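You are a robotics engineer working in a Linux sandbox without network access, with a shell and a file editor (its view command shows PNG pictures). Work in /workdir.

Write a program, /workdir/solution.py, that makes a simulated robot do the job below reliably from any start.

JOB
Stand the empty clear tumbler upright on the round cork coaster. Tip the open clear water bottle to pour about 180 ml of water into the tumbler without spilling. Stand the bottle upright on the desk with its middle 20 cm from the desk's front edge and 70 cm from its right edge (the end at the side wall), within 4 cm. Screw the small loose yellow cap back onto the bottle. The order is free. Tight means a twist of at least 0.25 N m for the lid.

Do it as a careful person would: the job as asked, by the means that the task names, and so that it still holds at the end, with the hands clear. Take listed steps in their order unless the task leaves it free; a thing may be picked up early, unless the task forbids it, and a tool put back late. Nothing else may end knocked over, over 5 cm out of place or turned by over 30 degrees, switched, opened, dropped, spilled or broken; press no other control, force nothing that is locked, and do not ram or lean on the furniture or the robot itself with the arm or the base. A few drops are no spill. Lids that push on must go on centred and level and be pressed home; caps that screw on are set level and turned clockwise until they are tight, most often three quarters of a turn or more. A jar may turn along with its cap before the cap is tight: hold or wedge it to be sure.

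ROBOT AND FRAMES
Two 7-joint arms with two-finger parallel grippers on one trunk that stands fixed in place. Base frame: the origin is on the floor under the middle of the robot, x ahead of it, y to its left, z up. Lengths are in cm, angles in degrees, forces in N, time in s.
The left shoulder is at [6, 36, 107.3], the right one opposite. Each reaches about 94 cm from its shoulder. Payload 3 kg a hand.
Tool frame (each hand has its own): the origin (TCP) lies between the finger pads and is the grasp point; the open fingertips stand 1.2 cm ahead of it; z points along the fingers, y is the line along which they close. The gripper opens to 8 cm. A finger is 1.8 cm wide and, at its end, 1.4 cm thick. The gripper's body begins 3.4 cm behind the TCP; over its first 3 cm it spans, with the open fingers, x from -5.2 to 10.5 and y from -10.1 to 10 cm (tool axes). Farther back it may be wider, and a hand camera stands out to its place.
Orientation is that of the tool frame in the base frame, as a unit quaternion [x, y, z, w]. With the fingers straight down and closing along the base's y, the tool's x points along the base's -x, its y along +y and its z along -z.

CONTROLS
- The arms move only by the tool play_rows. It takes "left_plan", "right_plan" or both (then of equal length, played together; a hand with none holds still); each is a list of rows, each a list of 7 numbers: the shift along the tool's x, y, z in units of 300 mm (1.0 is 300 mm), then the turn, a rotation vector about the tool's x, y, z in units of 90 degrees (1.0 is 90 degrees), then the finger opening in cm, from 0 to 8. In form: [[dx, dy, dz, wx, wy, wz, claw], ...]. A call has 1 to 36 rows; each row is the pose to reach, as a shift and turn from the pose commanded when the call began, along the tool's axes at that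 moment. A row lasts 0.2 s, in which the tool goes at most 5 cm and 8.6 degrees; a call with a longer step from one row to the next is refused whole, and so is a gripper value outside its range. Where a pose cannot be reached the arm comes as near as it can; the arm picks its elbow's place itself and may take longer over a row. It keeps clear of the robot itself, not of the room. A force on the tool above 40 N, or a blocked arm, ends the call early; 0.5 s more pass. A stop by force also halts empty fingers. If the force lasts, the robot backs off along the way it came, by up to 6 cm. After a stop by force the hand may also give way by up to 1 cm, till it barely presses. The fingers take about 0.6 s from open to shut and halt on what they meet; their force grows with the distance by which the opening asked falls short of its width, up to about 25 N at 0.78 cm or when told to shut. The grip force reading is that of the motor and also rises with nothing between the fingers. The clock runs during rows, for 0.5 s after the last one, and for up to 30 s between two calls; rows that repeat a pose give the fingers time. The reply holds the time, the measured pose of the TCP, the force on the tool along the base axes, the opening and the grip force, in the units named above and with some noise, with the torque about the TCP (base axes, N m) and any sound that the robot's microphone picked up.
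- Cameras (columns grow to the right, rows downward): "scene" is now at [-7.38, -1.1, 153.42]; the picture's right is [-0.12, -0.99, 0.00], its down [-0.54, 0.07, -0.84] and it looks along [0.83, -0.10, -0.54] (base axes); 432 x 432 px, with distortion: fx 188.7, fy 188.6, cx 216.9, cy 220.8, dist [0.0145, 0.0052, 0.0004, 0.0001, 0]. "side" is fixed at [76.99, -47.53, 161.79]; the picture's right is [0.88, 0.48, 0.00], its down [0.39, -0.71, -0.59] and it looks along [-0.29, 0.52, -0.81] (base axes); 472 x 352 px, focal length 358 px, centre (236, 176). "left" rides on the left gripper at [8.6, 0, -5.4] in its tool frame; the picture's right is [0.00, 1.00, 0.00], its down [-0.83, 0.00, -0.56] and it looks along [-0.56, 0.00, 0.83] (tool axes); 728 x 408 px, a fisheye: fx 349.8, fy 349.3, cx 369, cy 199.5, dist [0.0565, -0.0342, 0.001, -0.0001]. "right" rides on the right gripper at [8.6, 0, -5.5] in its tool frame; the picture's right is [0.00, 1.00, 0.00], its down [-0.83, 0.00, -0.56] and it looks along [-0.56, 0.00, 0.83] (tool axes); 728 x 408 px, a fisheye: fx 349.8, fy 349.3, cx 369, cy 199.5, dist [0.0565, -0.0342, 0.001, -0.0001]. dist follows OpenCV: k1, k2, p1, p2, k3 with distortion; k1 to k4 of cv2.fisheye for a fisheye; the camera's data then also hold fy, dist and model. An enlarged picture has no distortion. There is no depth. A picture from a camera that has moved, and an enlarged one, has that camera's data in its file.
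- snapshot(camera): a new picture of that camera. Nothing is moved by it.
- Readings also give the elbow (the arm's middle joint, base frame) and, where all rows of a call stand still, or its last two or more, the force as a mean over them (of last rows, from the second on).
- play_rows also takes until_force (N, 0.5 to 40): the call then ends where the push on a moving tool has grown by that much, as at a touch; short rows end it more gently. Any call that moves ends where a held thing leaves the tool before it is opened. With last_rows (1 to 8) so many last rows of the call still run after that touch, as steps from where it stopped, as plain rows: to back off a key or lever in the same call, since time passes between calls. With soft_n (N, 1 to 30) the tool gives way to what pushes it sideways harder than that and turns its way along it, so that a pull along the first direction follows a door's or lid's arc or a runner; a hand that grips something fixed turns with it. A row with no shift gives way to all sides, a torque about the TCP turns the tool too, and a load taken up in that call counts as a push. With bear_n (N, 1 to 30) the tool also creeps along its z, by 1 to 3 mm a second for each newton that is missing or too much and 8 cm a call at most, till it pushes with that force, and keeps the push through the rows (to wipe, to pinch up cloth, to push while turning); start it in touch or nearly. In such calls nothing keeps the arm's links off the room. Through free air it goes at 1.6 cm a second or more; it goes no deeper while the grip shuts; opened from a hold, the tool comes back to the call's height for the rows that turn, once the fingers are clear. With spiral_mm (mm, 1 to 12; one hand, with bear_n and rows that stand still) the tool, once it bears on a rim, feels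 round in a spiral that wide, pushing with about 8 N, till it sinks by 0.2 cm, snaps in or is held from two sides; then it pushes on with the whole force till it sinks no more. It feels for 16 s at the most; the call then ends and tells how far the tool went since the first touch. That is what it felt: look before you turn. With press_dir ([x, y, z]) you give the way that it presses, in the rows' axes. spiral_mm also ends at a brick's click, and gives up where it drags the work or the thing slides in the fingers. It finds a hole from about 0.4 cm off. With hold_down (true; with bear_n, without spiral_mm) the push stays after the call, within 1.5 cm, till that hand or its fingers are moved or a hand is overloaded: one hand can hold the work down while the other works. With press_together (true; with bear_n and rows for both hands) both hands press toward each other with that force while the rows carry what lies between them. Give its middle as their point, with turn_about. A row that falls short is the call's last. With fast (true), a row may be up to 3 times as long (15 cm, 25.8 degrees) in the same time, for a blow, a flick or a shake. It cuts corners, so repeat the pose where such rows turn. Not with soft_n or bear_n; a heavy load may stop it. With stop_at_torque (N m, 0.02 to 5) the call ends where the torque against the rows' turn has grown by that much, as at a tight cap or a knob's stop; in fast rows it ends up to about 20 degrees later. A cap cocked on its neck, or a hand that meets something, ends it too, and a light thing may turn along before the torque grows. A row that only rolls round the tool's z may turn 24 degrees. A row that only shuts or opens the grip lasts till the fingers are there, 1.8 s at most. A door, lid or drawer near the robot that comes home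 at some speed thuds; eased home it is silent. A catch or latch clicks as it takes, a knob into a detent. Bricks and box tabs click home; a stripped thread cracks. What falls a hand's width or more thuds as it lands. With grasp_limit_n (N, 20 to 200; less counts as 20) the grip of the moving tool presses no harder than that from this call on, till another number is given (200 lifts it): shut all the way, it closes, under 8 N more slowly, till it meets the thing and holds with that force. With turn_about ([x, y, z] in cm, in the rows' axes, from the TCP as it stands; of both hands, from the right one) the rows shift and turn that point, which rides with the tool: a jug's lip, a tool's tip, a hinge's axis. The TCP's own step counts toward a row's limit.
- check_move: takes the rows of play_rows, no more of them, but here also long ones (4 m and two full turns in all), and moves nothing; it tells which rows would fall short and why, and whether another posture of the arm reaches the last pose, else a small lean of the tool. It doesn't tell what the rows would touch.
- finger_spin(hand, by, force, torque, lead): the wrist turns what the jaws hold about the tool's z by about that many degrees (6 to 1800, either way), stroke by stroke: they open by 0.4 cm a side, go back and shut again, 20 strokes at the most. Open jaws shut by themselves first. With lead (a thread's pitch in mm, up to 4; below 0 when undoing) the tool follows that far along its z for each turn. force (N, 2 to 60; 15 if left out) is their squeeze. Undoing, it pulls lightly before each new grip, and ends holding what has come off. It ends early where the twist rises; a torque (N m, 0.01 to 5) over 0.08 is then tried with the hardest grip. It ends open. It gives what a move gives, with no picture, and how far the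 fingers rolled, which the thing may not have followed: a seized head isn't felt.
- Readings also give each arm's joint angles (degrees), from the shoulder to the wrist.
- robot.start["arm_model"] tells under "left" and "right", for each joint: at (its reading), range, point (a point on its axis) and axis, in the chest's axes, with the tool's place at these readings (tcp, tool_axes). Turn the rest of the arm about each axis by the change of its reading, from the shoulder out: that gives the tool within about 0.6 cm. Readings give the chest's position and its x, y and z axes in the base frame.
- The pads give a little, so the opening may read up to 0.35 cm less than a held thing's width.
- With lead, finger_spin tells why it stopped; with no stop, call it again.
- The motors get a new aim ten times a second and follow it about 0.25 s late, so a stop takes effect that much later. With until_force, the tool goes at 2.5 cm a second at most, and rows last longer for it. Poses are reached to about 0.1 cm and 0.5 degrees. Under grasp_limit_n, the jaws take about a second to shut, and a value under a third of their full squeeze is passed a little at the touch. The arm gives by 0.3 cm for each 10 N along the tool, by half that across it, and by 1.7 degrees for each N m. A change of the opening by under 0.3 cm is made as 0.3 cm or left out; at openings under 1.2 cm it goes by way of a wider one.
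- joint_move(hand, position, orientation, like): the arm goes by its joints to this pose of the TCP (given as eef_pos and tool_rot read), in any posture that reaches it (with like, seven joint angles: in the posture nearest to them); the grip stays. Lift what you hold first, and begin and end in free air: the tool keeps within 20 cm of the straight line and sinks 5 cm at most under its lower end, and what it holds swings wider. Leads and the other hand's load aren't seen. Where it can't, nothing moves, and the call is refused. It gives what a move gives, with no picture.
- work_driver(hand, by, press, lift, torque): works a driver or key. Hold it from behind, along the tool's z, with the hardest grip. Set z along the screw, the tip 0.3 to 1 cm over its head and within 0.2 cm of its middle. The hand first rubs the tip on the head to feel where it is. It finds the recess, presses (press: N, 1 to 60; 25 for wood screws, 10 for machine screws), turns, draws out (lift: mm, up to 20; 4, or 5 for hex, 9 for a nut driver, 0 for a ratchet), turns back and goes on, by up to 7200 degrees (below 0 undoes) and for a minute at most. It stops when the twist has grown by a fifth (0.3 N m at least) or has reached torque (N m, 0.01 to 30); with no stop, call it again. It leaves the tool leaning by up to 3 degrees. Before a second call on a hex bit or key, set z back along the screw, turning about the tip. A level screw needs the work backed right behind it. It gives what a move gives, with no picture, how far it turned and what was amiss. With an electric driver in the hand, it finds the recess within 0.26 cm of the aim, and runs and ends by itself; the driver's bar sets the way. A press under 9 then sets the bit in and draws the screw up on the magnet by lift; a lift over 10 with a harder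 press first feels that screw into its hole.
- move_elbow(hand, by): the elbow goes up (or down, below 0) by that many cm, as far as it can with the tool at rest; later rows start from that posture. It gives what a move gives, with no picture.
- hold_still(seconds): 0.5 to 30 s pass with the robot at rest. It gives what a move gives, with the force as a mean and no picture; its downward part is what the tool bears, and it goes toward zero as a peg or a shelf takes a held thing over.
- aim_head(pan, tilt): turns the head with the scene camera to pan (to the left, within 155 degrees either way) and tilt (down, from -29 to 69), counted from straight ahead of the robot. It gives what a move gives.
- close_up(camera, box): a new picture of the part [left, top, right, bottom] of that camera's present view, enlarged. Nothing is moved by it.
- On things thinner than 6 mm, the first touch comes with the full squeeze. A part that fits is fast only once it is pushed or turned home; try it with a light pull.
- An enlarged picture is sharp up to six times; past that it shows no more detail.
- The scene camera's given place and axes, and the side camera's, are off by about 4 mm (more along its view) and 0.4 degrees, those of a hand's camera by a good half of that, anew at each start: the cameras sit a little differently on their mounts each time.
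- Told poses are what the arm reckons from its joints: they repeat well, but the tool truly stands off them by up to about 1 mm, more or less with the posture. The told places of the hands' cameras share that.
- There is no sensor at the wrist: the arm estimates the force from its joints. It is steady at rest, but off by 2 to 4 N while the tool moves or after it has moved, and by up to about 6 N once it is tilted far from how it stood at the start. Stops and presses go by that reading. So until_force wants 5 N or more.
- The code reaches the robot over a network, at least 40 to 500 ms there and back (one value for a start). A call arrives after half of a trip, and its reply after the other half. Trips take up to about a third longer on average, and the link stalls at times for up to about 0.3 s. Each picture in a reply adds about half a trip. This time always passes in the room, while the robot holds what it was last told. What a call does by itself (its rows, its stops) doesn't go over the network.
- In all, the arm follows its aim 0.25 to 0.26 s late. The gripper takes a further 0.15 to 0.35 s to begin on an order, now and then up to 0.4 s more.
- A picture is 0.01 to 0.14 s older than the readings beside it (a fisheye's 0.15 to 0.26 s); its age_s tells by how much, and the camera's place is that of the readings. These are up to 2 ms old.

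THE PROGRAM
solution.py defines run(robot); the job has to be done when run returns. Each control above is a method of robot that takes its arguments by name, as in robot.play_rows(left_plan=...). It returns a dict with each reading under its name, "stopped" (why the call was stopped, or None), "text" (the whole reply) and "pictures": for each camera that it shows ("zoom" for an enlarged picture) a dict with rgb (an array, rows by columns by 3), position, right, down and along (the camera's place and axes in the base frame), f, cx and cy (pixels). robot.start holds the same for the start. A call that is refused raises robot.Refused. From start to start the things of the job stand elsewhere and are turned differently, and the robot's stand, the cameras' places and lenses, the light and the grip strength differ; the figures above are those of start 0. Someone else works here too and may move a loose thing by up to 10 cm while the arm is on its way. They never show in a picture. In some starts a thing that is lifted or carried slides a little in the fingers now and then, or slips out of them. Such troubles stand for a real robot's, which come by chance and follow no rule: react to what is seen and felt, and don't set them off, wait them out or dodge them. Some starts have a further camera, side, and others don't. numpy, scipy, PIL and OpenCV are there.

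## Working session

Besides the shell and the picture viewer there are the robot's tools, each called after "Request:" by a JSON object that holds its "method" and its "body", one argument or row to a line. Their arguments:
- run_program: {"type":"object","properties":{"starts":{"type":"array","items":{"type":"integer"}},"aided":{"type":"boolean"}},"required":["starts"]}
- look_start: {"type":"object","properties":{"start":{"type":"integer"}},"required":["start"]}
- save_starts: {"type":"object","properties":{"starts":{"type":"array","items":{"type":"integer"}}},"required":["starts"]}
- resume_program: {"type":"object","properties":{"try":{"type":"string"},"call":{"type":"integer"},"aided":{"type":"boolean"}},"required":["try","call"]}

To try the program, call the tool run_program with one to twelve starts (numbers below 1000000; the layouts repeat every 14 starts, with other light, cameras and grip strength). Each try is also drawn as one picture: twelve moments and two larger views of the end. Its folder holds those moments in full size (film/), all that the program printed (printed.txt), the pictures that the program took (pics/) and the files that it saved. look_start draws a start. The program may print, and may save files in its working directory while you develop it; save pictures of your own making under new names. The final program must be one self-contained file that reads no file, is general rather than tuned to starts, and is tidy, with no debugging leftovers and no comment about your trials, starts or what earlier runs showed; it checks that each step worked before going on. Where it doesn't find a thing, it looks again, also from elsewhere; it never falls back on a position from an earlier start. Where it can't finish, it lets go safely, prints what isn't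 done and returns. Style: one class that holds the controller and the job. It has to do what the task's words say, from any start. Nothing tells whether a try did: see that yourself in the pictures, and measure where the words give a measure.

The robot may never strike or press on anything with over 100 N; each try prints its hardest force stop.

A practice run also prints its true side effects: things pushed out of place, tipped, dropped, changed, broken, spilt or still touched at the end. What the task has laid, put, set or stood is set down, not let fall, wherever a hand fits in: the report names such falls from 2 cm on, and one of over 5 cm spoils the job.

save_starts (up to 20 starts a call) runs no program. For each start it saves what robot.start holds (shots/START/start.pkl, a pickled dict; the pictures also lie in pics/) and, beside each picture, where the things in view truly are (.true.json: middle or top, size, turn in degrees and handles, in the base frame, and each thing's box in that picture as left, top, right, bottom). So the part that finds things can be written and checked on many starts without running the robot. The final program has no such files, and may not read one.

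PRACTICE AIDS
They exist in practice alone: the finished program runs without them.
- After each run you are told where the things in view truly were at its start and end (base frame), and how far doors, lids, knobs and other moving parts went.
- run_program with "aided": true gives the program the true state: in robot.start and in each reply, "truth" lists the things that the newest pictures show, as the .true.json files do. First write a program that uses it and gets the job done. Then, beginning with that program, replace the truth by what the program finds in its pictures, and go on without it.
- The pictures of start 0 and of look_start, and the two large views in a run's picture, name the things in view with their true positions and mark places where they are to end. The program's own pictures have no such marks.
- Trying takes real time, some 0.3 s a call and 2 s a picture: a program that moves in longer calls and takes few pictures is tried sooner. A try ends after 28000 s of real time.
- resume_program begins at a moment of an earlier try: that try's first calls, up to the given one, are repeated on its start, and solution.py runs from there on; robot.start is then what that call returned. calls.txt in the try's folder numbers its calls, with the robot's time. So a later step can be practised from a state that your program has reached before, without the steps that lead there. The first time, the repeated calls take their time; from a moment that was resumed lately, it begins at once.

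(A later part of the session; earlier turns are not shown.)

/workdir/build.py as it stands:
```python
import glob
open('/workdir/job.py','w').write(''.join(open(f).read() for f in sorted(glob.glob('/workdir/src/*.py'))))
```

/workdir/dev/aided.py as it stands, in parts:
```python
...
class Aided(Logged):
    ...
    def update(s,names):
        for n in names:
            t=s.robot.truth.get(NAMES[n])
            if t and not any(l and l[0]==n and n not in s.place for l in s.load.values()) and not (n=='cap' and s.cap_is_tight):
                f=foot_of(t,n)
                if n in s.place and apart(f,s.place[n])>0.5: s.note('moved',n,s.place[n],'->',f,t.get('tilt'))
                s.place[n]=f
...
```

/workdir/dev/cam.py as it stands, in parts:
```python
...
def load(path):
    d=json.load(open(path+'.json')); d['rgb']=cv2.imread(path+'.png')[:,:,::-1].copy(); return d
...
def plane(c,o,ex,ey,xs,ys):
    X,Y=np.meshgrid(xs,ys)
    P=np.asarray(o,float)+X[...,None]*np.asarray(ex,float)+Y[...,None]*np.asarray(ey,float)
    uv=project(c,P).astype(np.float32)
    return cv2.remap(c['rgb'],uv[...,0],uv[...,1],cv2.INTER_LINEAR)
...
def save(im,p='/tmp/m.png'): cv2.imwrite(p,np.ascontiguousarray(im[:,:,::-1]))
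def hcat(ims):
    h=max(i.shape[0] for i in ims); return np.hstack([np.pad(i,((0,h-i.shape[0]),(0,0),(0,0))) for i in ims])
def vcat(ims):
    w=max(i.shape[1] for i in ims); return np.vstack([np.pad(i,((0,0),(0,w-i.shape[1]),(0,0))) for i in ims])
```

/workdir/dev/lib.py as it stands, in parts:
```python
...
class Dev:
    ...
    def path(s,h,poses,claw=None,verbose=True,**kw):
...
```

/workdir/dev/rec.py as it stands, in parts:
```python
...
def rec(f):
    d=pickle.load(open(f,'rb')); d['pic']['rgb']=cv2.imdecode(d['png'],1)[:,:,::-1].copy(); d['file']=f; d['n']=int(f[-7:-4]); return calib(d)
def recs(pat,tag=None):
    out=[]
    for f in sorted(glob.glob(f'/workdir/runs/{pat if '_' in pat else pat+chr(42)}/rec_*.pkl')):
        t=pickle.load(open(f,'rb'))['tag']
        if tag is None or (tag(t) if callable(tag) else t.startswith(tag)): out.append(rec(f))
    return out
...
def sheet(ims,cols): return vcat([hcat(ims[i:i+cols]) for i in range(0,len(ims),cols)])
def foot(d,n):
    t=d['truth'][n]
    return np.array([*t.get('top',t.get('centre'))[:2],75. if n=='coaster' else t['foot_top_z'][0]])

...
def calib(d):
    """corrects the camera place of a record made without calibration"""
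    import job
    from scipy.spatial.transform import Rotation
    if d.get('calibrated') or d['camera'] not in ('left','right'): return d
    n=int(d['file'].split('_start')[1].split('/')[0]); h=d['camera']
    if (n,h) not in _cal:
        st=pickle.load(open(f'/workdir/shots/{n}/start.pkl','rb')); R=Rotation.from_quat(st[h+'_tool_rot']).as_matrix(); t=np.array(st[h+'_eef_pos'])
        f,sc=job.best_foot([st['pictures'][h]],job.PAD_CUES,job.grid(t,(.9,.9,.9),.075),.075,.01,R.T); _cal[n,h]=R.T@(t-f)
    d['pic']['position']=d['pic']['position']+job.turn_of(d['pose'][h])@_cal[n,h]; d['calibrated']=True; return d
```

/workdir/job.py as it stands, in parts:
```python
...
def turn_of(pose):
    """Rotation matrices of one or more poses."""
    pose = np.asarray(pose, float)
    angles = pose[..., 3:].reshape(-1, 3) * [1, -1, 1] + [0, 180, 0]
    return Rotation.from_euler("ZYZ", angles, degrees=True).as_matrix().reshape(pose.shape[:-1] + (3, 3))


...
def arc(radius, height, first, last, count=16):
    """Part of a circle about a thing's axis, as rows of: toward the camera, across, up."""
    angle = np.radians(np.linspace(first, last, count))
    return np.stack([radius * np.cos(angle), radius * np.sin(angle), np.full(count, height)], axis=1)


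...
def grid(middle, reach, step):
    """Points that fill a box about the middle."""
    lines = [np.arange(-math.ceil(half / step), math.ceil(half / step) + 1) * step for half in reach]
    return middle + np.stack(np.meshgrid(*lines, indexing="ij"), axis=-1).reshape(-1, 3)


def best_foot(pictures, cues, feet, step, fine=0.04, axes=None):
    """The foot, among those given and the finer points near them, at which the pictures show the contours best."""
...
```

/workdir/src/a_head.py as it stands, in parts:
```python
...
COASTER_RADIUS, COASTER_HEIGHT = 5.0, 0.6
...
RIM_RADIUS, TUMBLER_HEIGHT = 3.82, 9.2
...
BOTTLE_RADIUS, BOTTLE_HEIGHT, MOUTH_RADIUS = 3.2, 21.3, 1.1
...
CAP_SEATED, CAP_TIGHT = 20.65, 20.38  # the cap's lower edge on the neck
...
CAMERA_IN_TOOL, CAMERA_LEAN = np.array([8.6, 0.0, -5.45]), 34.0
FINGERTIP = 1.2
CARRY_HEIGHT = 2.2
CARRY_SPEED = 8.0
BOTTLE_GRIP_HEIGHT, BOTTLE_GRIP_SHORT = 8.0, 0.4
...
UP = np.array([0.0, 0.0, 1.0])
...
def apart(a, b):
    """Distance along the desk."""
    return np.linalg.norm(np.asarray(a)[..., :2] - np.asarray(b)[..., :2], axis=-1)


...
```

View /tmp/m.png

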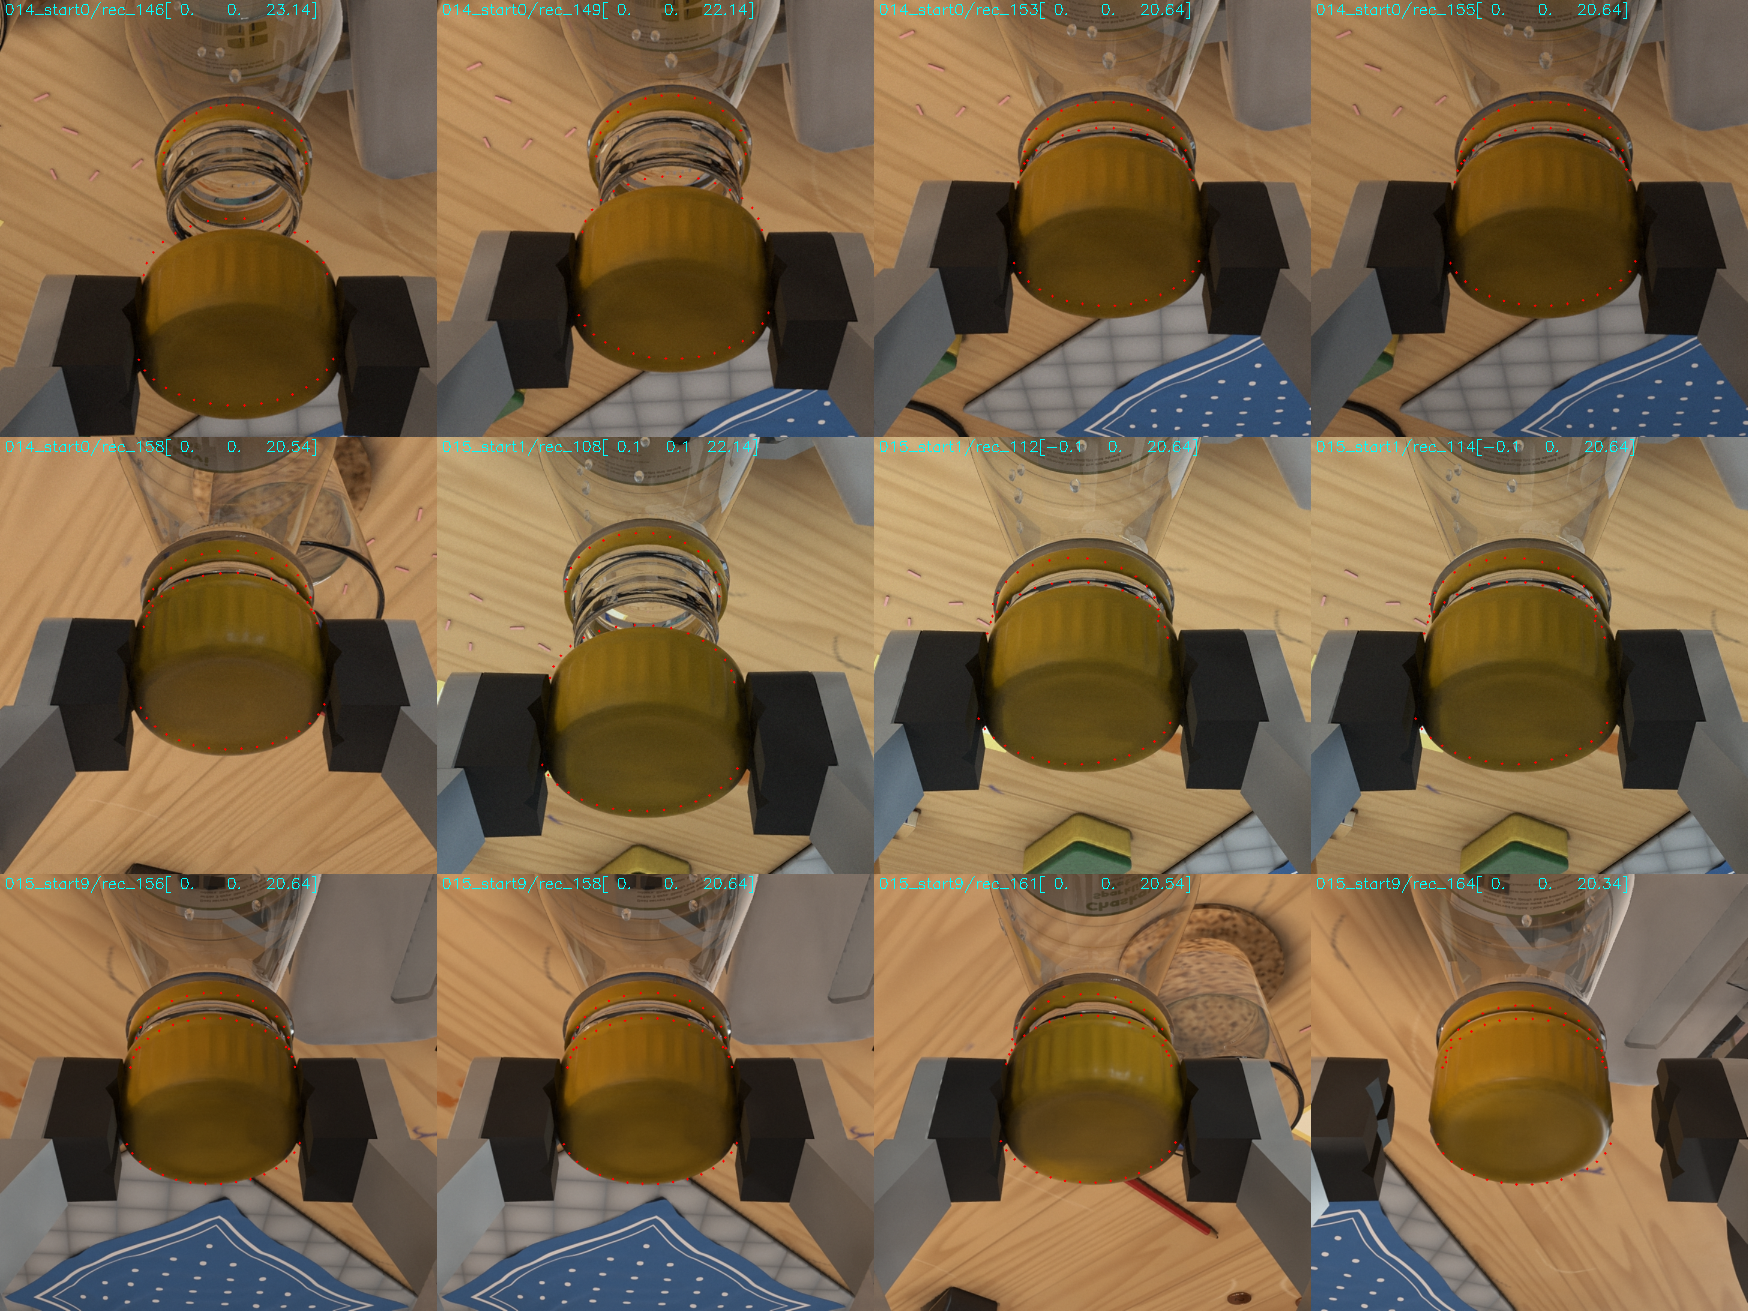

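```bash
cd /workdir; cat > /tmp/v.py <<'EOF'
import sys; sys.path.insert(0,'/workdir/dev')
from rec import *
from job import *
import time
CAP=[("yellow","edge",arc(1.5,1.27,110,250,30),.05,.3),("yellow","edge",arc(1.52,.07,-70,70,30),.05,.3)]
for r in (1.5,1.55):
  COL=[("yellow","edge",arc(r,19.87,-85,85,40),.05,.3)]
  print('r',r)
  for d in recs('01[45]','neckzoom'):
    if r>1.5 and '014' not in d['file']: continue
    p=d['pic']; c=d['truth']['cap']; cf=np.array([*c['centre'][:2],c['centre'][2]-.66]); b=foot(d,'bottle'); R=turn_of(d['pose']['right']); t=time.time()
    f,s=best_foot([p],CAP,grid(cf,(.7,.7,.7),.07),.07,.01); g,s2=best_foot([p],COL,grid(b,(.7,.7,.7),.07),.07,.01)
    print(d['file'][14:-4],'z%.2f'%(cf-b)[2],'cap',R.T@(f-cf),'%.2f'%s,'collar',R.T@(g-b),'%.2f'%s2,'rel',R.T@(f-cf-g+b),'abs',R.T@(f-g),'%.2fs'%(time.time()-t))
EOF
python /tmp/v.py
```

```text
r 1.5
014_start0/rec_146 z23.14 cap [-0.02  0.06 -0.19] 0.59 collar [ 0.25 -0.03 -0.58] 0.55 rel [-0.27  0.09  0.39] abs [ -0.27   0.09 -22.75] 0.18s
014_start0/rec_149 z22.14 cap [ 0.01 -0.03 -0.21] 0.57 collar [ 0.25 -0.03 -0.46] 0.56 rel [-0.24  0.01  0.25] abs [ -0.24   0.01 -21.89] 0.16s
014_start0/rec_153 z20.64 cap [-0.02  0.04 -0.17] 0.59 collar [ 0.19  0.03 -0.39] 0.56 rel [-0.22  0.01  0.22] abs [ -0.22   0.01 -20.42] 0.15s
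014_start0/rec_155 z20.64 cap [-0.02  0.04 -0.17] 0.59 collar [ 0.19  0.03 -0.39] 0.56 rel [-0.22  0.01  0.22] abs [ -0.22   0.01 -20.42] 0.14s
014_start0/rec_158 z20.54 cap [ 0.07 -0.05 -0.11] 0.47 collar [ 0.03 -0.06  0.02] 0.56 rel [ 0.03  0.01 -0.12] abs [  0.03   0.01 -20.66] 0.13s
014_start0/rec_161 z20.34 cap [-0.1   0.06 -0.16] 0.43 collar [ 0.14 -0.01 -0.31] 0.55 rel [-0.24  0.07  0.15] abs [ -0.22  -0.03 -20.19] 0.13s
015_start1/rec_105 z23.34 cap [ 0.05  0.11 -0.1 ] 0.49 collar [ 0.16  0.07 -0.28] 0.54 rel [-0.11  0.04  0.18] abs [  0.02  -0.   -23.16] 0.13s
015_start1/rec_108 z22.14 cap [ 0.08  0.09 -0.11] 0.50 collar [ 0.17  0.09 -0.25] 0.55 rel [-0.09  0.01  0.14] abs [ -0.23   0.04 -22.  ] 0.14s
015_start1/rec_112 z20.64 cap [ 0.03  0.12 -0.11] 0.47 collar [ 0.25  0.17 -0.23] 0.55 rel [-0.21 -0.05  0.11] abs [ -0.13  -0.   -20.53] 0.15s
015_start1/rec_114 z20.64 cap [ 0.01  0.12 -0.11] 0.47 collar [ 0.25  0.17 -0.23] 0.55 rel [-0.23 -0.05  0.12] abs [ -0.15  -0.   -20.52] 0.16s
015_start1/rec_117 z20.54 cap [-0.15  0.02 -0.03] 0.46 collar [-0.08 -0.   -0.05] 0.57 rel [-0.06  0.02  0.03] abs [ -0.06   0.02 -20.51] 0.15s
015_start1/rec_120 z20.34 cap [ 0.07  0.08 -0.12] 0.39 collar [0.04 0.07 0.01] 0.56 rel [ 0.04  0.01 -0.13] abs [  0.04   0.01 -20.47] 0.15s
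015_start13/rec_101 z23.44 cap [ 0.18 -0.22 -0.06] 0.64 collar [ 0.42 -0.22 -0.49] 0.54 rel [-0.24 -0.    0.43] abs [ -0.24  -0.   -23.01] 0.16s
015_start13/rec_104 z21.94 cap [ 0.17 -0.17 -0.14] 0.63 collar [ 0.36 -0.23 -0.32] 0.54 rel [-0.19  0.06  0.18] abs [ -0.19   0.06 -21.76] 0.15s
015_start13/rec_108 z20.64 cap [ 0.13 -0.11 -0.06] 0.62 collar [ 0.33 -0.13 -0.29] 0.57 rel [-0.2   0.02  0.23] abs [ -0.2    0.02 -20.41] 0.17s
015_start13/rec_110 z20.64 cap [ 0.13 -0.11 -0.07] 0.62 collar [ 0.32 -0.13 -0.28] 0.57 rel [-0.19  0.02  0.21] abs [ -0.19   0.02 -20.43] 0.17s
015_start13/rec_113 z20.54 cap [-0.07  0.16 -0.04] 0.47 collar [-0.09  0.06  0.12] 0.56 rel [ 0.02  0.1  -0.16] abs [  0.09   0.02 -20.7 ] 0.18s
015_start13/rec_116 z20.34 cap [-0.03 -0.13 -0.03] 0.40 collar [ 0.23 -0.11 -0.23] 0.55 rel [-0.25 -0.02  0.2 ] abs [ -0.25  -0.02 -20.14] 0.17s
015_start2/rec_122 z23.24 cap [ 0.04  0.04 -0.04] 0.41 collar [ 0.32  0.   -0.43] 0.54 rel [-0.28  0.04  0.39] abs [ -0.23  -0.05 -22.86] 0.17s
015_start2/rec_125 z22.14 cap [ 0.01  0.05 -0.07] 0.49 collar [ 0.33  0.04 -0.4 ] 0.54 rel [-0.32  0.01  0.33] abs [ -0.23   0.06 -21.81] 0.15s
015_start2/rec_129 z20.64 cap [ 0.02  0.02 -0.06] 0.51 collar [ 0.28  0.03 -0.32] 0.54 rel [-0.26 -0.01  0.26] abs [ -0.26  -0.01 -20.38] 0.16s
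015_start2/rec_131 z20.64 cap [ 0.01  0.02 -0.05] 0.52 collar [ 0.28  0.03 -0.32] 0.54 rel [-0.27 -0.01  0.27] abs [ -0.27  -0.01 -20.37] 0.19s
015_start2/rec_134 z20.54 cap [ 0.1  -0.03  0.01] 0.46 collar [-0.03 -0.06  0.21] 0.56 rel [ 0.13  0.03 -0.2 ] abs [  0.13   0.03 -20.74] 0.19s
015_start2/rec_137 z20.34 cap [ 0.09 -0.01 -0.06] 0.39 collar [0.02 0.03 0.1 ] 0.55 rel [ 0.07 -0.04 -0.16] abs [  0.07  -0.04 -20.5 ] 0.18s
015_start9/rec_149 z23.34 cap [ 0.2  -0.12 -0.1 ] 0.60 collar [ 0.45 -0.05 -0.54] 0.56 rel [-0.25 -0.07  0.44] abs [ -0.18   0.01 -22.9 ] 0.18s
015_start9/rec_152 z22.14 cap [ 0.27 -0.08 -0.11] 0.61 collar [ 0.45 -0.06 -0.48] 0.57 rel [-0.18 -0.02  0.37] abs [ -0.25  -0.09 -21.77] 0.24s
015_start9/rec_156 z20.64 cap [ 0.21 -0.04 -0.1 ] 0.60 collar [ 0.4  -0.06 -0.31] 0.57 rel [-0.19  0.02  0.21] abs [ -0.19   0.02 -20.43] 0.17s
015_start9/rec_158 z20.64 cap [ 0.21 -0.04 -0.1 ] 0.60 collar [ 0.4  -0.06 -0.31] 0.57 rel [-0.19  0.02  0.21] abs [ -0.19   0.02 -20.43] 0.17s
015_start9/rec_161 z20.54 cap [ 0.08  0.12 -0.05] 0.46 collar [-0.16  0.08  0.27] 0.56 rel [ 0.25  0.03 -0.32] abs [  0.25   0.03 -20.86] 0.15s
015_start9/rec_164 z20.34 cap [ 0.09 -0.06  0.01] 0.43 collar [ 0.39 -0.08 -0.25] 0.57 rel [-0.3   0.02  0.26] abs [ -0.3    0.02 -20.08] 0.16s
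r 1.55
014_start0/rec_146 z23.14 cap [-0.02  0.06 -0.19] 0.59 collar [-0.01 -0.03 -0.26] 0.55 rel [-0.01  0.09  0.07] abs [ -0.01   0.09 -23.07] 0.17s
014_start0/rec_149 z22.14 cap [ 0.01 -0.03 -0.21] 0.57 collar [-0.02 -0.04 -0.17] 0.56 rel [ 0.03  0.01 -0.03] abs [  0.03   0.01 -22.17] 0.17s
014_start0/rec_153 z20.64 cap [-0.02  0.04 -0.17] 0.59 collar [-0.07  0.03 -0.15] 0.56 rel [ 0.05  0.01 -0.03] abs [  0.05   0.01 -20.67] 0.18s
014_start0/rec_155 z20.64 cap [-0.02  0.04 -0.17] 0.59 collar [-0.06  0.03 -0.17] 0.56 rel [ 0.04  0.01 -0.01] abs [  0.04   0.01 -20.65] 0.17s
014_start0/rec_158 z20.54 cap [ 0.07 -0.05 -0.11] 0.47 collar [-0.22 -0.06  0.25] 0.55 rel [ 0.29  0.01 -0.35] abs [  0.29   0.01 -20.89] 0.16s
014_start0/rec_161 z20.34 cap [-0.1   0.06 -0.16] 0.43 collar [-0.16 -0.   -0.03] 0.55 rel [ 0.06  0.06 -0.12] abs [  0.08  -0.03 -20.46] 0.22s
```

```bash
cd /workdir
cat > src/b_vision.py <<'EOF'

def arc(radius, height, first, last, count=16):
    """Part of a circle about a thing's axis, as rows of: toward the camera, across, up."""
    angle = np.radians(np.linspace(first, last, count))
    return np.stack([radius * np.cos(angle), radius * np.sin(angle), np.full(count, height)], axis=1)


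def flanks(low_radius, low, high_radius, high):
    """The right and the left outline of a cone, in the same terms."""
    ends = np.array([[0.12 * low_radius, low_radius, low], [0.12 * high_radius, high_radius, high]])
    return np.linspace(*ends, 8), np.linspace(*ends[::-1], 8) * [1, -1, 1]


def cap_cues(height, breadth=0.15, clear=0.12):
    return [("gold", "bright", arc(1.5, height + 1.27, 105, 255, 24), breadth, clear),
            ("gold", "bright", arc(1.52, height + 0.07, -75, 75, 24), breadth, clear)]


# What things look like. A cue holds: a channel of the picture, the kind of contour in it, the
# contour's points, its breadth, and the contrast that counts as clear.
CUES = {
    "tumbler": [("dark", "ridge", arc(RIM_RADIUS, 9.1, 0, 350, 48), 0.35, 0.15)],
    "bottle": [("gold", "ridge", arc(1.48, 20.05, -90, 90), 0.35, 0.08),
               ("green", "ridge", arc(BOTTLE_RADIUS, 11.0, -65, 65), 0.4, 0.03),
               ("green", "bright", arc(BOTTLE_RADIUS, 6.25, -65, 65), 0.12, 0.05)]
    + [("yellow", "dim", flank, 0.35, 0.05) for flank in flanks(BOTTLE_RADIUS, 7.0, BOTTLE_RADIUS, 11.0)],
    "cap": cap_cues(0.0),
    "coaster": [("speckle", "bright", arc(COASTER_RADIUS, 0.5, 0, 345, 24), 1.0, 0.4),
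                ("speckle", "area", arc(2.5, 0.6, 0, 315, 12), 1.0, 0.4),
                ("green", "dim", arc(COASTER_RADIUS, 0.6, 100, 260), 0.35, 0.02),
                ("dark", "bright", arc(COASTER_RADIUS, 0.0, -80, 80), 0.3, 0.1)],
    "closed bottle": cap_cues(CAP_TIGHT),
    "tumbler wall": [("yellow", "groove", flank, 0.35, 0.03) for flank in flanks(3.5, 3.0, 3.77, 8.0)],
    "collar": [("yellow", "bright", arc(1.545, 19.87, -85, 85, 40), 0.05, 0.3)],
    "water": [("yellow", "groove", arc(3.48, 0.05, -55, 55, 24), 0.2, 0.03),
              ("dark", "ridge", arc(3.48, 0.05, -60, 60, 24), 0.25, 0.06),
              ("yellow", "dim", arc(3.48, -0.07, -65, 65, 16), 0.12, 0.04),
              ("yellow", "dim", arc(3.48, 0.1, 110, 250, 32), 0.12, 0.04)],
    # These are given in axes of their own: the bottle's, the tool's and the desk's.
    "ring": [("gold", "ridge", arc(1.48, 20.05, 0, 350, 36), 0.3, 0.08)],
    "pads": [("dark", "bright", np.linspace(*PAD_BORDER[i:i + 2], 12)[1:-1][::-side] * [1, side, 1], 0.05, 1.0)
             for side in (1, -1) for i in (0, 1)],
    "front edge": [(name, kind, np.linspace([0, 60, 0], [0, -70, 0], 66), 0.6, clear)
                   for name, kind, clear in (("green", "bright", 0.03), ("dark", "dim", 0.15))],
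    "right edge": [("yellow", "bright", np.linspace([2, 0, 0], [26, 0, 0], 24), 0.6, 0.1)],
}


def project(picture, points):
    """The pixels at which points of the base frame appear."""
    axes = np.array([picture["right"], picture["down"], picture["along"]], np.float32)
    x, y, z = np.moveaxis((points - picture["position"]).astype(np.float32) @ axes.T, -1, 0)
    if picture.get("model") == "fisheye":
        radius = np.hypot(x, y) + 1e-6
        angle = np.minimum(np.arctan2(radius, z), 1.3)
        scale = angle * np.polyval(np.float32([*picture["dist"][::-1], 1]), angle * angle) / radius
    else:
        scale = 1 / np.maximum(z, 1e-3)
    return np.stack([picture["cx"] + picture["f"] * scale * x,
                     picture["cy"] + picture.get("fy", picture["f"]) * scale * y], axis=-1)


def sample(image, pixels):
    """Values of an image at a grid of pixels; not a number outside it."""
    parts = [cv2.remap(image, part, None, cv2.INTER_LINEAR, borderValue=(np.nan,) * 3)
             for part in np.array_split(pixels.astype(np.float32), 1 + len(pixels) // 30000)]
    return np.concatenate(parts)


def channel(picture, name):
    """A quality of each pixel whose contrasts are the same in light and shade; it is kept with the picture."""
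    if name in picture:
        return picture[name]
    if name == "gold":  # yellower than the wood of the desk
        yellow = channel(picture, "yellow")
        image = np.maximum(yellow, np.percentile(yellow[::4, ::4], 70))
    elif name == "wood":
        yellow = channel(picture, "yellow")
        image = np.float32((yellow > 0.5 * np.percentile(yellow[::4, ::4], 80)) & (channel(picture, "green") < -0.04))
    elif name == "speckle":  # fine detail that runs all ways, over a whole patch, as in cork
        wood = channel(picture, "wood")
        energy = np.log(np.maximum(cv2.cornerMinEigenVal(channel(picture, "dark"), 5), 1e-7)) / 2
        image = cv2.GaussianBlur(np.clip(energy - np.median(energy[wood > 0]), 0, 1.5) * wood, (0, 0), 1.2)
        image = cv2.morphologyEx(image, cv2.MORPH_OPEN, cv2.getStructuringElement(cv2.MORPH_ELLIPSE, (13, 13)))
    else:
        rgb = cv2.GaussianBlur(picture["rgb"].astype(np.float32), (0, 0), max(0.6, picture["f"] / 900)) + 8
        red, green, blue = np.moveaxis(rgb, -1, 0)
        picture.update(yellow=1 - blue / np.minimum(red, green), green=(green - red) / (green + red),
                       dark=-np.log(red + green + blue))
        image = picture[name]
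    picture[name] = image
    return image


def match(picture, cues, feet, axes=None):
    """How well the picture shows a thing's contours if it stands at each of the feet; 1 is the best."""
    if axes is None:
        toward = (picture["position"] - feet) * [1, 1, 0] / apart(picture["position"], feet)[:, None]
        axes = np.stack([toward, np.cross(UP, toward), np.broadcast_to(UP, feet.shape)], axis=1)
    scores = []
    for name, kind, contour, breadth, clear in cues:
        points = feet[:, None] + contour @ axes
        image, pixels = channel(picture, name), project(picture, points)
        size = breadth * picture["f"] / np.linalg.norm(picture["position"] - points[:, len(contour) // 2], axis=1)
        outward = np.gradient(pixels, axis=1)[..., ::-1] * np.float32([-1, 1])
        outward *= (np.maximum(size, 1.3)[:, None] / (np.linalg.norm(outward, axis=2) + 1e-6))[..., None]
        inner, on, outer = (sample(image, pixels + side * outward) for side in (-1, 0, 1))
        contrast = {"bright": inner - outer, "dim": outer - inner, "area": on,
                    "ridge": on - np.maximum(inner, outer), "groove": np.minimum(inner, outer) - on}[kind]
        contrast = np.nan_to_num(contrast).clip(-clear / 2, None)
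        scores.append(contrast / (np.abs(contrast) + clear))
    return np.hstack(scores).mean(axis=1)


def grid(reach, step):
    """Points that fill a box about the origin."""
    lines = [np.arange(-math.ceil(half / step), math.ceil(half / step) + 1) * step for half in reach]
    return np.stack(np.meshgrid(*lines, indexing="ij"), axis=-1).reshape(-1, 3)


def locate(pictures, cues, middle, reach, step, axes=None):
    """The foot within reach of the middle at which the pictures show the cues best, and the best picture's score."""
    directions = np.eye(3) if axes is None else axes
    feet = middle + grid(reach, step) @ directions
    for _ in range(4):
        scores = np.array([match(picture, cues, feet, axes) for picture in pictures])
        best = np.argsort(-scores.sum(axis=0))[:8]
        result = feet[best[0]], scores[:, best[0]].max()
        feet = (feet[best, None] + grid(np.sign(reach) * step, step / 2) @ directions).reshape(-1, 3)
        step /= 2
    return result
EOF
python - <<'EOF'
p='/workdir/src/a_head.py'; s=open(p).read()
s=s.replace('''FINGERTIP = 1.2
''','''FINGERTIP = 1.2
PAD_BORDER = np.array([[0.73, 5.07, 0.91], [0.73, 5.05, -0.49], [0.73, 4.04, -1.46]])  # of the black pad, fully open
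''')
open(p,'w').write(s)
p='/workdir/dev/rec.py'; s=open(p).read()
s=s.replace("job.best_foot([st['pictures'][h]],job.PAD_CUES,job.grid(t,(.9,.9,.9),.075),.075,.01,R.T)","job.locate([st['pictures'][h]],job.CUES['pads'],t,(.9,.9,.9),.08,R.T)")
open(p,'w').write(s)
EOF
python build.py; cat shots/3/pics/000_right.true.json | head -c 1500
```

```text
{"time_s": 0.0, "things": [{"name": "tumbler", "centre": [74.9, -25.1, 79.6], "size": [8.0, 7.8, 9.2], "yaw": -39.0, "tilt": 0, "foot_top_z": [75.0, 84.2], "box": [377, 175, 431, 246]}, {"name": "coaster", "top": [64.9, -11.9, 75.6], "size": [8.0, 8.0], "yaw": 80.0}, {"name": "water bottle", "centre": [91.1, 12.5, 85.6], "size": [6.4, 6.4, 21.3], "yaw": 125.0, "tilt": 0, "foot_top_z": [75.0, 96.3], "box": [545, 241, 623, 348]}, {"name": "desk", "top": [100.5, -2.0, 75.0], "size": [160.0, 81.0], "yaw": -90.0}]}
```

Request:
{"method": "save_starts", "body": {
  "starts": [20,21,22,23,24,25,26,27,28,29,30,31,32,33,34,35,36,37,38,39]
}}

```text
shots/20: start.pkl, pics/000_scene.true.json, pics/000_right.true.json, pics/000_left.true.json, pics/000_side.true.json
shots/21: start.pkl, pics/000_scene.true.json, pics/000_right.true.json, pics/000_left.true.json, pics/000_side.true.json
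shots/22: start.pkl, pics/000_scene.true.json, pics/000_right.true.json, pics/000_left.true.json, pics/000_side.true.json
shots/23: start.pkl, pics/000_scene.true.json, pics/000_right.true.json, pics/000_left.true.json, pics/000_side.true.json
shots/24: start.pkl, pics/000_scene.true.json, pics/000_right.true.json, pics/000_left.true.json, pics/000_side.true.json
shots/25: start.pkl, pics/000_scene.true.json, pics/000_right.true.json, pics/000_left.true.json, pics/000_side.true.json
shots/26: start.pkl, pics/000_scene.true.json, pics/000_right.true.json, pics/000_left.true.json, pics/000_side.true.json
shots/27: start.pkl, pics/000_scene.true.json, pics/000_right.true.json, pics/000_left.true.json, pics/000_side.true.json
shots/28: start.pkl, pics/000_scene.true.json, pics/000_right.true.json, pics/000_left.true.json, pics/000_side.true.json
shots/29: start.pkl, pics/000_scene.true.json, pics/000_right.true.json, pics/000_left.true.json, pics/000_side.true.json
shots/30: start.pkl, pics/000_scene.true.json, pics/000_right.true.json, pics/000_left.true.json, pics/000_side.true.json
shots/31: start.pkl, pics/000_scene.true.json, pics/000_right.true.json, pics/000_left.true.json, pics/000_side.true.json
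shots/32: start.pkl, pics/000_scene.true.json, pics/000_right.true.json, pics/000_left.true.json, pics/000_side.true.json
shots/33: start.pkl, pics/000_scene.true.json, pics/000_right.true.json, pics/000_left.true.json, pics/000_side.true.json
shots/34: start.pkl, pics/000_scene.true.json, pics/000_right.true.json, pics/000_left.true.json, pics/000_side.true.json
shots/35: start.pkl, pics/000_scene.true.json, pics/000_right.true.json, pics/000_left.true.json, pics/000_side.true.json
shots/36: start.pkl, pics/000_scene.true.json, pics/000_right.true.json, pics/000_left.true.json, pics/000_side.true.json
shots/37: start.pkl, pics/000_scene.true.json, pics/000_right.true.json, pics/000_left.true.json, pics/000_side.true.json
shots/38: start.pkl, pics/000_scene.true.json, pics/000_right.true.json, pics/000_left.true.json, pics/000_side.true.json
shots/39: start.pkl, pics/000_scene.true.json, pics/000_right.true.json, pics/000_left.true.json, pics/000_side.true.json
```

```bash
cd /workdir; cat > dev/evalshots.py <<'EOF'
import sys,json,os; os.environ['OMP_NUM_THREADS']='1'; sys.path.insert(0,'/workdir/dev')
from rec import *
import job,time,fake
from job import *
from multiprocessing import Pool
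cv2.setNumThreads(1)
def start(n):
    st=pickle.load(open(f'/workdir/shots/{n}/start.pkl','rb')); P=[]; cal=[]
    for h in ('left','right'):
        p=st['pictures'][h]; R=Rotation.from_quat(st[h+'_tool_rot']).as_matrix(); t=np.array(st[h+'_eef_pos'])
        f,s=locate([p],CUES['pads'],t,(.9,.9,.9),.08,R.T); p['position']=p['position']+t-f; P.append(p); cal.append(s)
    lay=dict(fake.LAY[n%14])
    for f in glob.glob(f'/workdir/shots/{n}/pics/*.true.json'):
        for t in json.load(open(f))['things']:
            k={'water bottle':'bottle','lid':'cap'}.get(t['name'],t['name']); lay[k]=t.get('centre',t.get('top'))[:2]
    return P,lay,cal
def two(P,cues,f,front):
    G=np.array([front+23,-10,f[2]])+grid((22,46,0),.5); S=np.array([match(p,cues,G) for p in P]); s=S.sum(0)
    far=apart(G,f)>4; out=[]
    for m in (~far,far):
        c=G[m][np.argsort(-s[m])[:1]][0]; b,_=locate(P,cues,c,(.5,.5,0),.25); out+=[b,np.array([match(p,cues,b[None])[0] for p in P])]
    return out
def one(a):
    n,name=a; P,lay,cal=start(n); f=np.array([*lay[name],75.]); b,s,fb,fs=two(P,CUES[name],f,lay['desk'][0]-42.5)
    return f"{n:2d} err{(b-f)[:2].round(1)} s{s} false{fs}@{fb[:2].round()}"+(' <<<' if fs.sum()>s.sum()-.15 else ''),s,fs
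if __name__=='__main__':
    for name in sys.argv[1:]:
        with Pool(2) as Q: R=Q.map(one,[(n,name) for n in range(40)])
        s=np.array([r[1] for r in R]); fs=np.array([r[2] for r in R])
        print(name,'true best-view',np.sort(s.max(1))[:8],'false best-view',np.sort(fs.max(1))[::-1][:6])
        for r in R:
            if '<<<' in r[0] or r[1].max()<np.sort(s.max(1))[3]: print('  ',r[0])
EOF
time python dev/evalshots.py cap tumbler bottle coaster
```

```text
cap true best-view [0.5 0.6 0.6 0.6 0.6 0.6 0.6 0.6] false best-view [0.3 0.3 0.3 0.3 0.3 0.3]
    1 err[-0.1 -0.2] s[0.6 0.6] false[0.3 0. ]@[101.  -1.]
   12 err[-0.  0.] s[0.6 0.6] false[0.1 0.1]@[102.   6.]
   25 err[0.3 0. ] s[0.5 0.5] false[0.2 0.2]@[89. 23.]
tumbler true best-view [0.3 0.3 0.4 0.4 0.4 0.4 0.4 0.4] false best-view [0.3 0.3 0.3 0.3 0.2 0.2]
    5 err[ 0.  -0.2] s[0.3 0.3] false[ 0. -0.]@[ 63. -53.]
   12 err[-0.2 -0.2] s[0.4 0. ] false[ 0.2 -0.1]@[62.  3.]
   22 err[-0.2 -0.1] s[ 0.3 -0. ] false[ 0.2 -0.1]@[70. 12.]
bottle true best-view [0.3 0.4 0.4 0.4 0.4 0.4 0.4 0.4] false best-view [0.3 0.3 0.3 0.2 0.2 0.2]
    4 err[-0.3  0.2] s[0.4 0.3] false[0.2 0.1]@[90.  6.]
   25 err[0.2 0.1] s[0.2 0.4] false[0.1 0.2]@[99. -4.]
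   36 err[-0.2  0.1] s[0.3 0.3] false[0.1 0.1]@[103. -40.]
coaster true best-view [0.6 0.6 0.6 0.6 0.6 0.6 0.6 0.6] false best-view [0.5 0.5 0.4 0.4 0.4 0.4]
    7 err[-0.2  0. ] s[0.6 0.5] false[0.2 0.4]@[ 99. -43.]
   26 err[-0.3  0.1] s[0.6 0.6] false[0.4 0.3]@[ 91. -56.]
   35 err[-0.3  0. ] s[0.6 0.6] false[0.3 0.3]@[ 97. -44.]
real	0m50.867s
user	1m19.582s
sys	0m3.949s
```

```bash
cd /workdir; sed -i 's/^cv2.setNumThreads(1)/cv2.setNumThreads(1); np.set_printoptions(precision=2)/' dev/evalshots.py; cat > /tmp/v.py <<'EOF'
import sys; sys.path.insert(0,'/workdir/dev')
from evalshots import *
for n in range(0,40):
    P,lay,cal=start(n); t=time.time()
    best=max(((*locate(P,CUES['front edge'],np.array([60,0,75.]),(20,0,0),.4,ax),a,ax) for a in range(-8,9,1) for ax in [Rotation.from_euler('z',a,degrees=True).as_matrix().T]),key=lambda r:r[1])
    c,s=locate(P[1:],CUES['right edge'],best[0]-best[3][1]*80,(0,25,0),.4,best[3])
    print(n,'cal',np.array(cal),'front err %.2f s%.2f a%d'%(best[0][0]-lay['desk'][0]+42.5,best[1],best[2]),'right err %.2f s%.2f'%(c[1]-lay['desk'][1]+82,s),'%.1f'%(time.time()-t),end=' | ' if n%2==0 else '\n')
EOF
python /tmp/v.py
```

```text
0 cal [0.51 0.48] front err 0.25 s0.57 a0 right err 0.35 s0.66 0.2 | 1 cal [0.47 0.5 ] front err 0.25 s0.57 a0 right err -0.90 s0.67 0.2
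2 cal [0.5  0.47] front err 0.30 s0.54 a0 right err 0.00 s0.64 0.2 | 3 cal [0.5  0.46] front err 0.20 s0.40 a0 right err -0.45 s0.65 0.2
4 cal [0.52 0.47] front err 0.15 s0.50 a0 right err 0.25 s0.66 0.2 | 5 cal [0.5 0.5] front err 0.25 s0.59 a0 right err 0.00 s0.65 0.2
6 cal [0.5 0.5] front err -0.05 s0.55 a0 right err -0.15 s0.67 0.6 | 7 cal [0.47 0.47] front err 0.30 s0.54 a0 right err 0.05 s0.64 0.2
8 cal [0.51 0.49] front err 0.25 s0.63 a0 right err 0.55 s0.66 0.3 | 9 cal [0.5  0.46] front err -0.10 s0.51 a0 right err 0.10 s0.65 0.3
10 cal [0.49 0.46] front err -0.35 s0.56 a0 right err 0.20 s0.64 0.2 | 11 cal [0.5  0.52] front err -0.35 s0.51 a0 right err 0.05 s0.67 0.2
12 cal [0.47 0.45] front err 0.15 s0.53 a0 right err 0.75 s0.66 0.2 | 13 cal [0.5  0.49] front err -0.20 s0.44 a0 right err 0.80 s0.67 0.2
14 cal [0.51 0.49] front err -0.20 s0.52 a0 right err 0.40 s0.67 0.2 | 15 cal [0.49 0.5 ] front err -0.10 s0.53 a0 right err 0.30 s0.68 0.2
16 cal [0.5 0.5] front err -0.45 s0.48 a0 right err 0.20 s0.67 0.2 | 17 cal [0.46 0.48] front err 0.25 s0.51 a0 right err 0.35 s0.66 0.2
18 cal [0.5  0.49] front err 0.35 s0.54 a0 right err 0.10 s0.66 0.2 | 19 cal [0.51 0.49] front err 0.15 s0.51 a0 right err -0.15 s0.66 0.2
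20 cal [0.49 0.49] front err 0.25 s0.50 a0 right err 0.10 s0.67 0.2 | 21 cal [0.49 0.48] front err 0.20 s0.54 a0 right err 0.35 s0.67 0.2
22 cal [0.49 0.48] front err 0.20 s0.51 a0 right err -0.15 s0.67 0.2 | 23 cal [0.52 0.46] front err 0.15 s0.49 a0 right err 0.35 s0.67 0.2
24 cal [0.48 0.47] front err -0.45 s0.45 a0 right err 0.25 s0.66 0.2 | 25 cal [0.48 0.45] front err 0.05 s0.45 a-1 right err 1.13 s0.66 0.2
26 cal [0.5  0.49] front err -0.15 s0.46 a0 right err 0.15 s0.67 0.2 | 27 cal [0.51 0.49] front err 0.30 s0.51 a0 right err 0.30 s0.66 0.2
28 cal [0.46 0.49] front err 0.20 s0.49 a0 right err 0.05 s0.67 0.2 | 29 cal [0.51 0.47] front err 0.20 s0.55 a0 right err -0.15 s0.63 0.2
30 cal [0.48 0.5 ] front err 0.10 s0.52 a0 right err -0.20 s0.68 0.2 | 31 cal [0.51 0.47] front err 0.15 s0.54 a0 right err 0.35 s0.63 0.2
32 cal [0.51 0.48] front err -1.30 s0.45 a0 right err -0.05 s0.66 0.1 | 33 cal [0.49 0.5 ] front err 0.30 s0.53 a0 right err 0.45 s0.67 0.1
34 cal [0.43 0.46] front err 0.00 s0.49 a0 right err 0.00 s0.66 0.1 | 35 cal [0.49 0.49] front err 0.00 s0.55 a0 right err 0.60 s0.66 0.1
36 cal [0.45 0.51] front err 0.00 s0.49 a0 right err 0.45 s0.67 0.1 | 37 cal [0.5  0.49] front err -0.05 s0.45 a0 right err -0.20 s0.67 0.1
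38 cal [0.51 0.49] front err -0.25 s0.41 a0 right err 0.25 s0.66 0.2 | 39 cal [0.51 0.45] front err 0.20 s0.37 a0 right err -0.65 s0.66 0.2
```

```bash
cd /workdir; cat > /tmp/v.py <<'EOF'
import sys; sys.path.insert(0,'/workdir/dev')
from rec import *
from job import *
from scipy import ndimage
ims=[]
for run in ('014_start0','015_start1','015_start13','015_start2','015_start9'):
    R=recs(run,'survey')[:2]; P=[d['pic'] for d in R]; d=R[0]; front=d['truth']['desk']['top'][0]-42.5
    xs=front+np.arange(1,60,1.);ys=np.arange(-75,75,1.);zs=75+np.arange(1,25,1.)
    V=np.stack(np.meshgrid(xs,ys,zs,indexing='ij'),-1)
    W=np.array([sample(channel(p,'wood'),project(p,V.reshape(-1,len(zs),3))).reshape(V.shape[:3]) for p in P])
    taken=~(W>.5).any(0)&np.isfinite(W).any(0)
    H=np.cumprod(taken,2).sum(2)
    top=plane(P[1],[0,0,75],[0,1,0],[1,0,0],np.arange(-75,75,.25),front+np.arange(1,60,.25))
    hm=cv2.resize(cv2.applyColorMap((H*10).astype(np.uint8),cv2.COLORMAP_JET)[:,:,::-1],None,fx=4,fy=4,interpolation=0)
    ims.append(hcat([top,hm,cv2.resize(np.dstack([channel(P[1],'wood')*255]*3).astype(np.uint8),None,fx=.57,fy=.57)]))
save(vcat(ims))
EOF
python /tmp/v.py
```

```text
(no output)
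```

View /tmp/m.png

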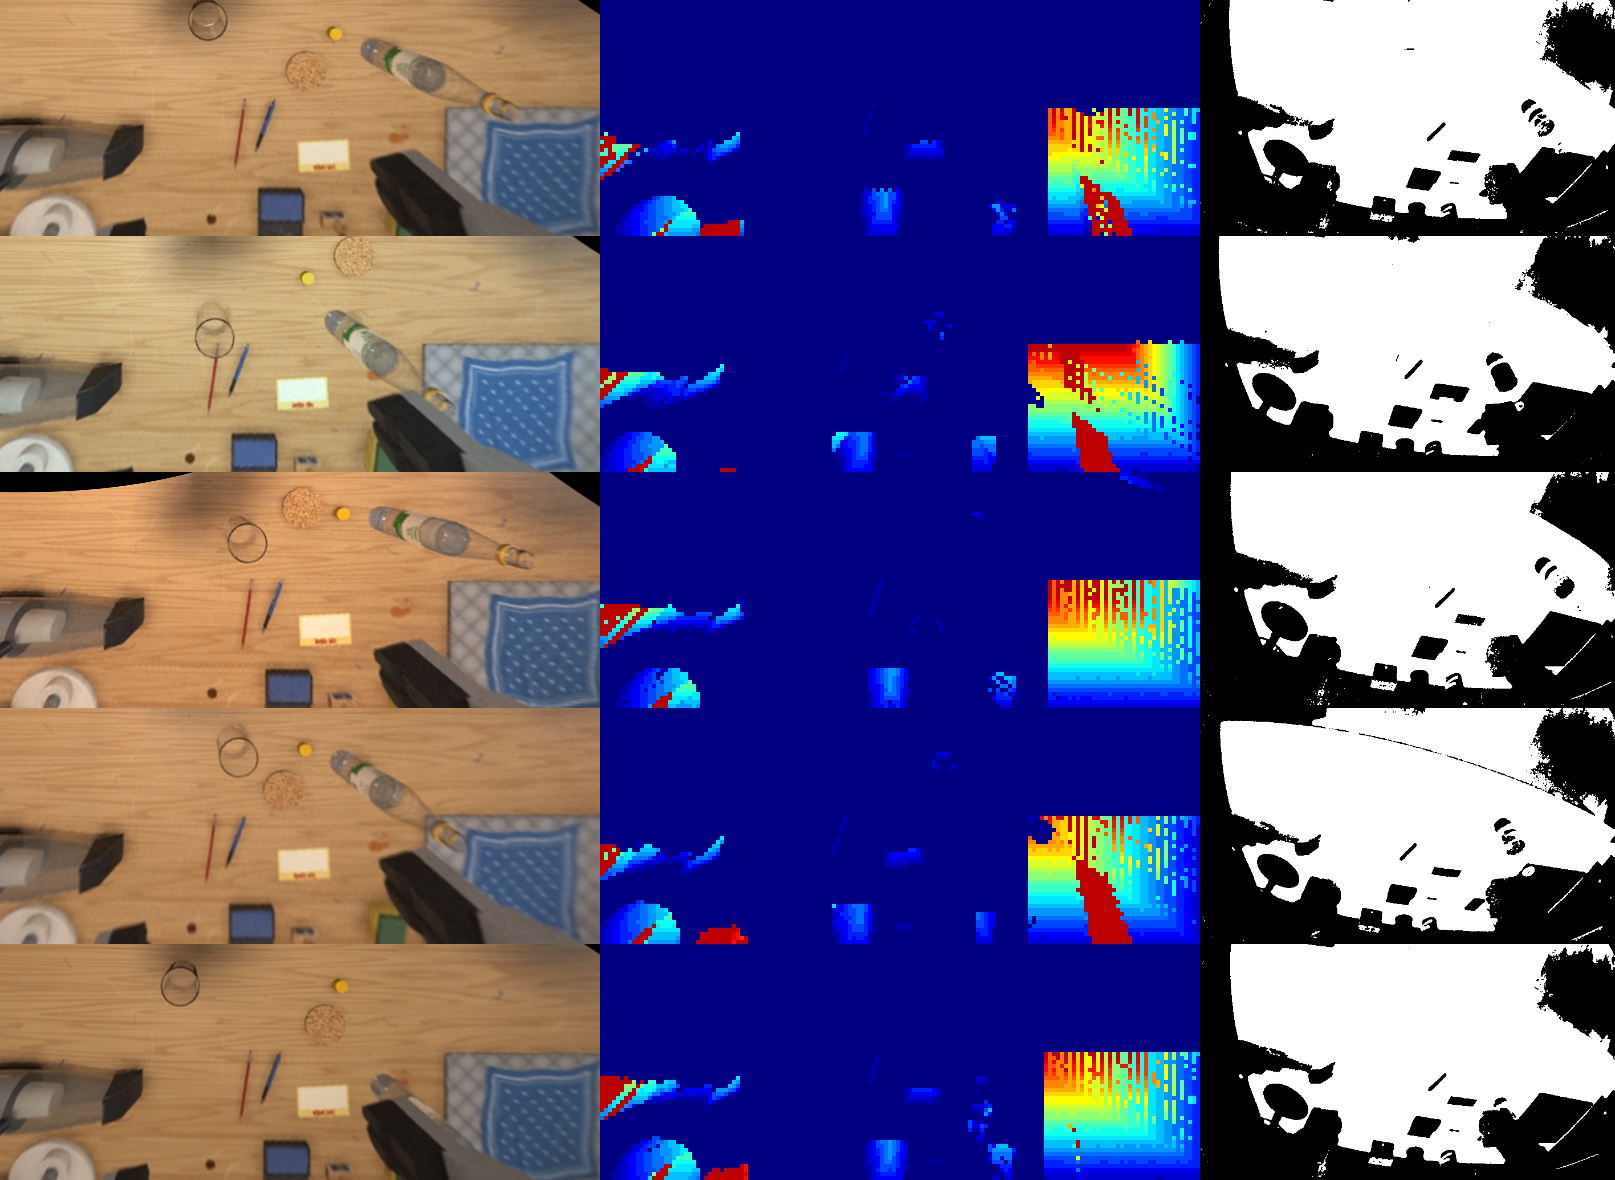

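```bash
cd /workdir; cat > /tmp/v.py <<'EOF'
import sys; sys.path.insert(0,'/workdir/dev')
from evalshots import *
from scipy import ndimage
def bare(p):
    y,g,d=(channel(p,n) for n in ('yellow','green','dark')); w=channel(p,'wood')>0
    return np.float32((y>.68*np.median(y[w]))&w&(d<np.median(d[w])+.7))
ims=[]
sets=[([d['pic'] for d in R],R[0]['truth']['desk']['top'][0]-42.5) for R in [recs(run,'survey')[:2] for run in ('014_start0','015_start1','015_start13','015_start2','015_start9')]]
sets+=[(P,lay['desk'][0]-42.5) for P,lay,_ in map(start,(3,4,5,6,7,21,25,32,39))]
for P,front in sets:
    xs=front+np.arange(1,50,1.);ys=np.arange(-75,60,1.); out=[]
    V=np.stack(np.meshgrid(xs,ys,[78,81],indexing='ij'),-1)
    W=np.array([sample(bare(p),project(p,V.reshape(-1,2,3))).reshape(V.shape[:3]) for p in P])
    taken=(~(W>.5).any(0)&np.isfinite(W).any(0))
    top=plane(P[1],[0,0,75],[0,1,0],[1,0,0],np.arange(-75,60,1/3),front+np.arange(1,50,1/3)).copy()
    for k,c in ((0,0),(1,2)):
        m=cv2.resize(taken[...,k].astype(np.uint8),top.shape[1::-1],interpolation=0)>0; top[m,c]=255
    ims.append(top)
save(sheet(ims,3))
EOF
python /tmp/v.py
```

```text
(no output)
```

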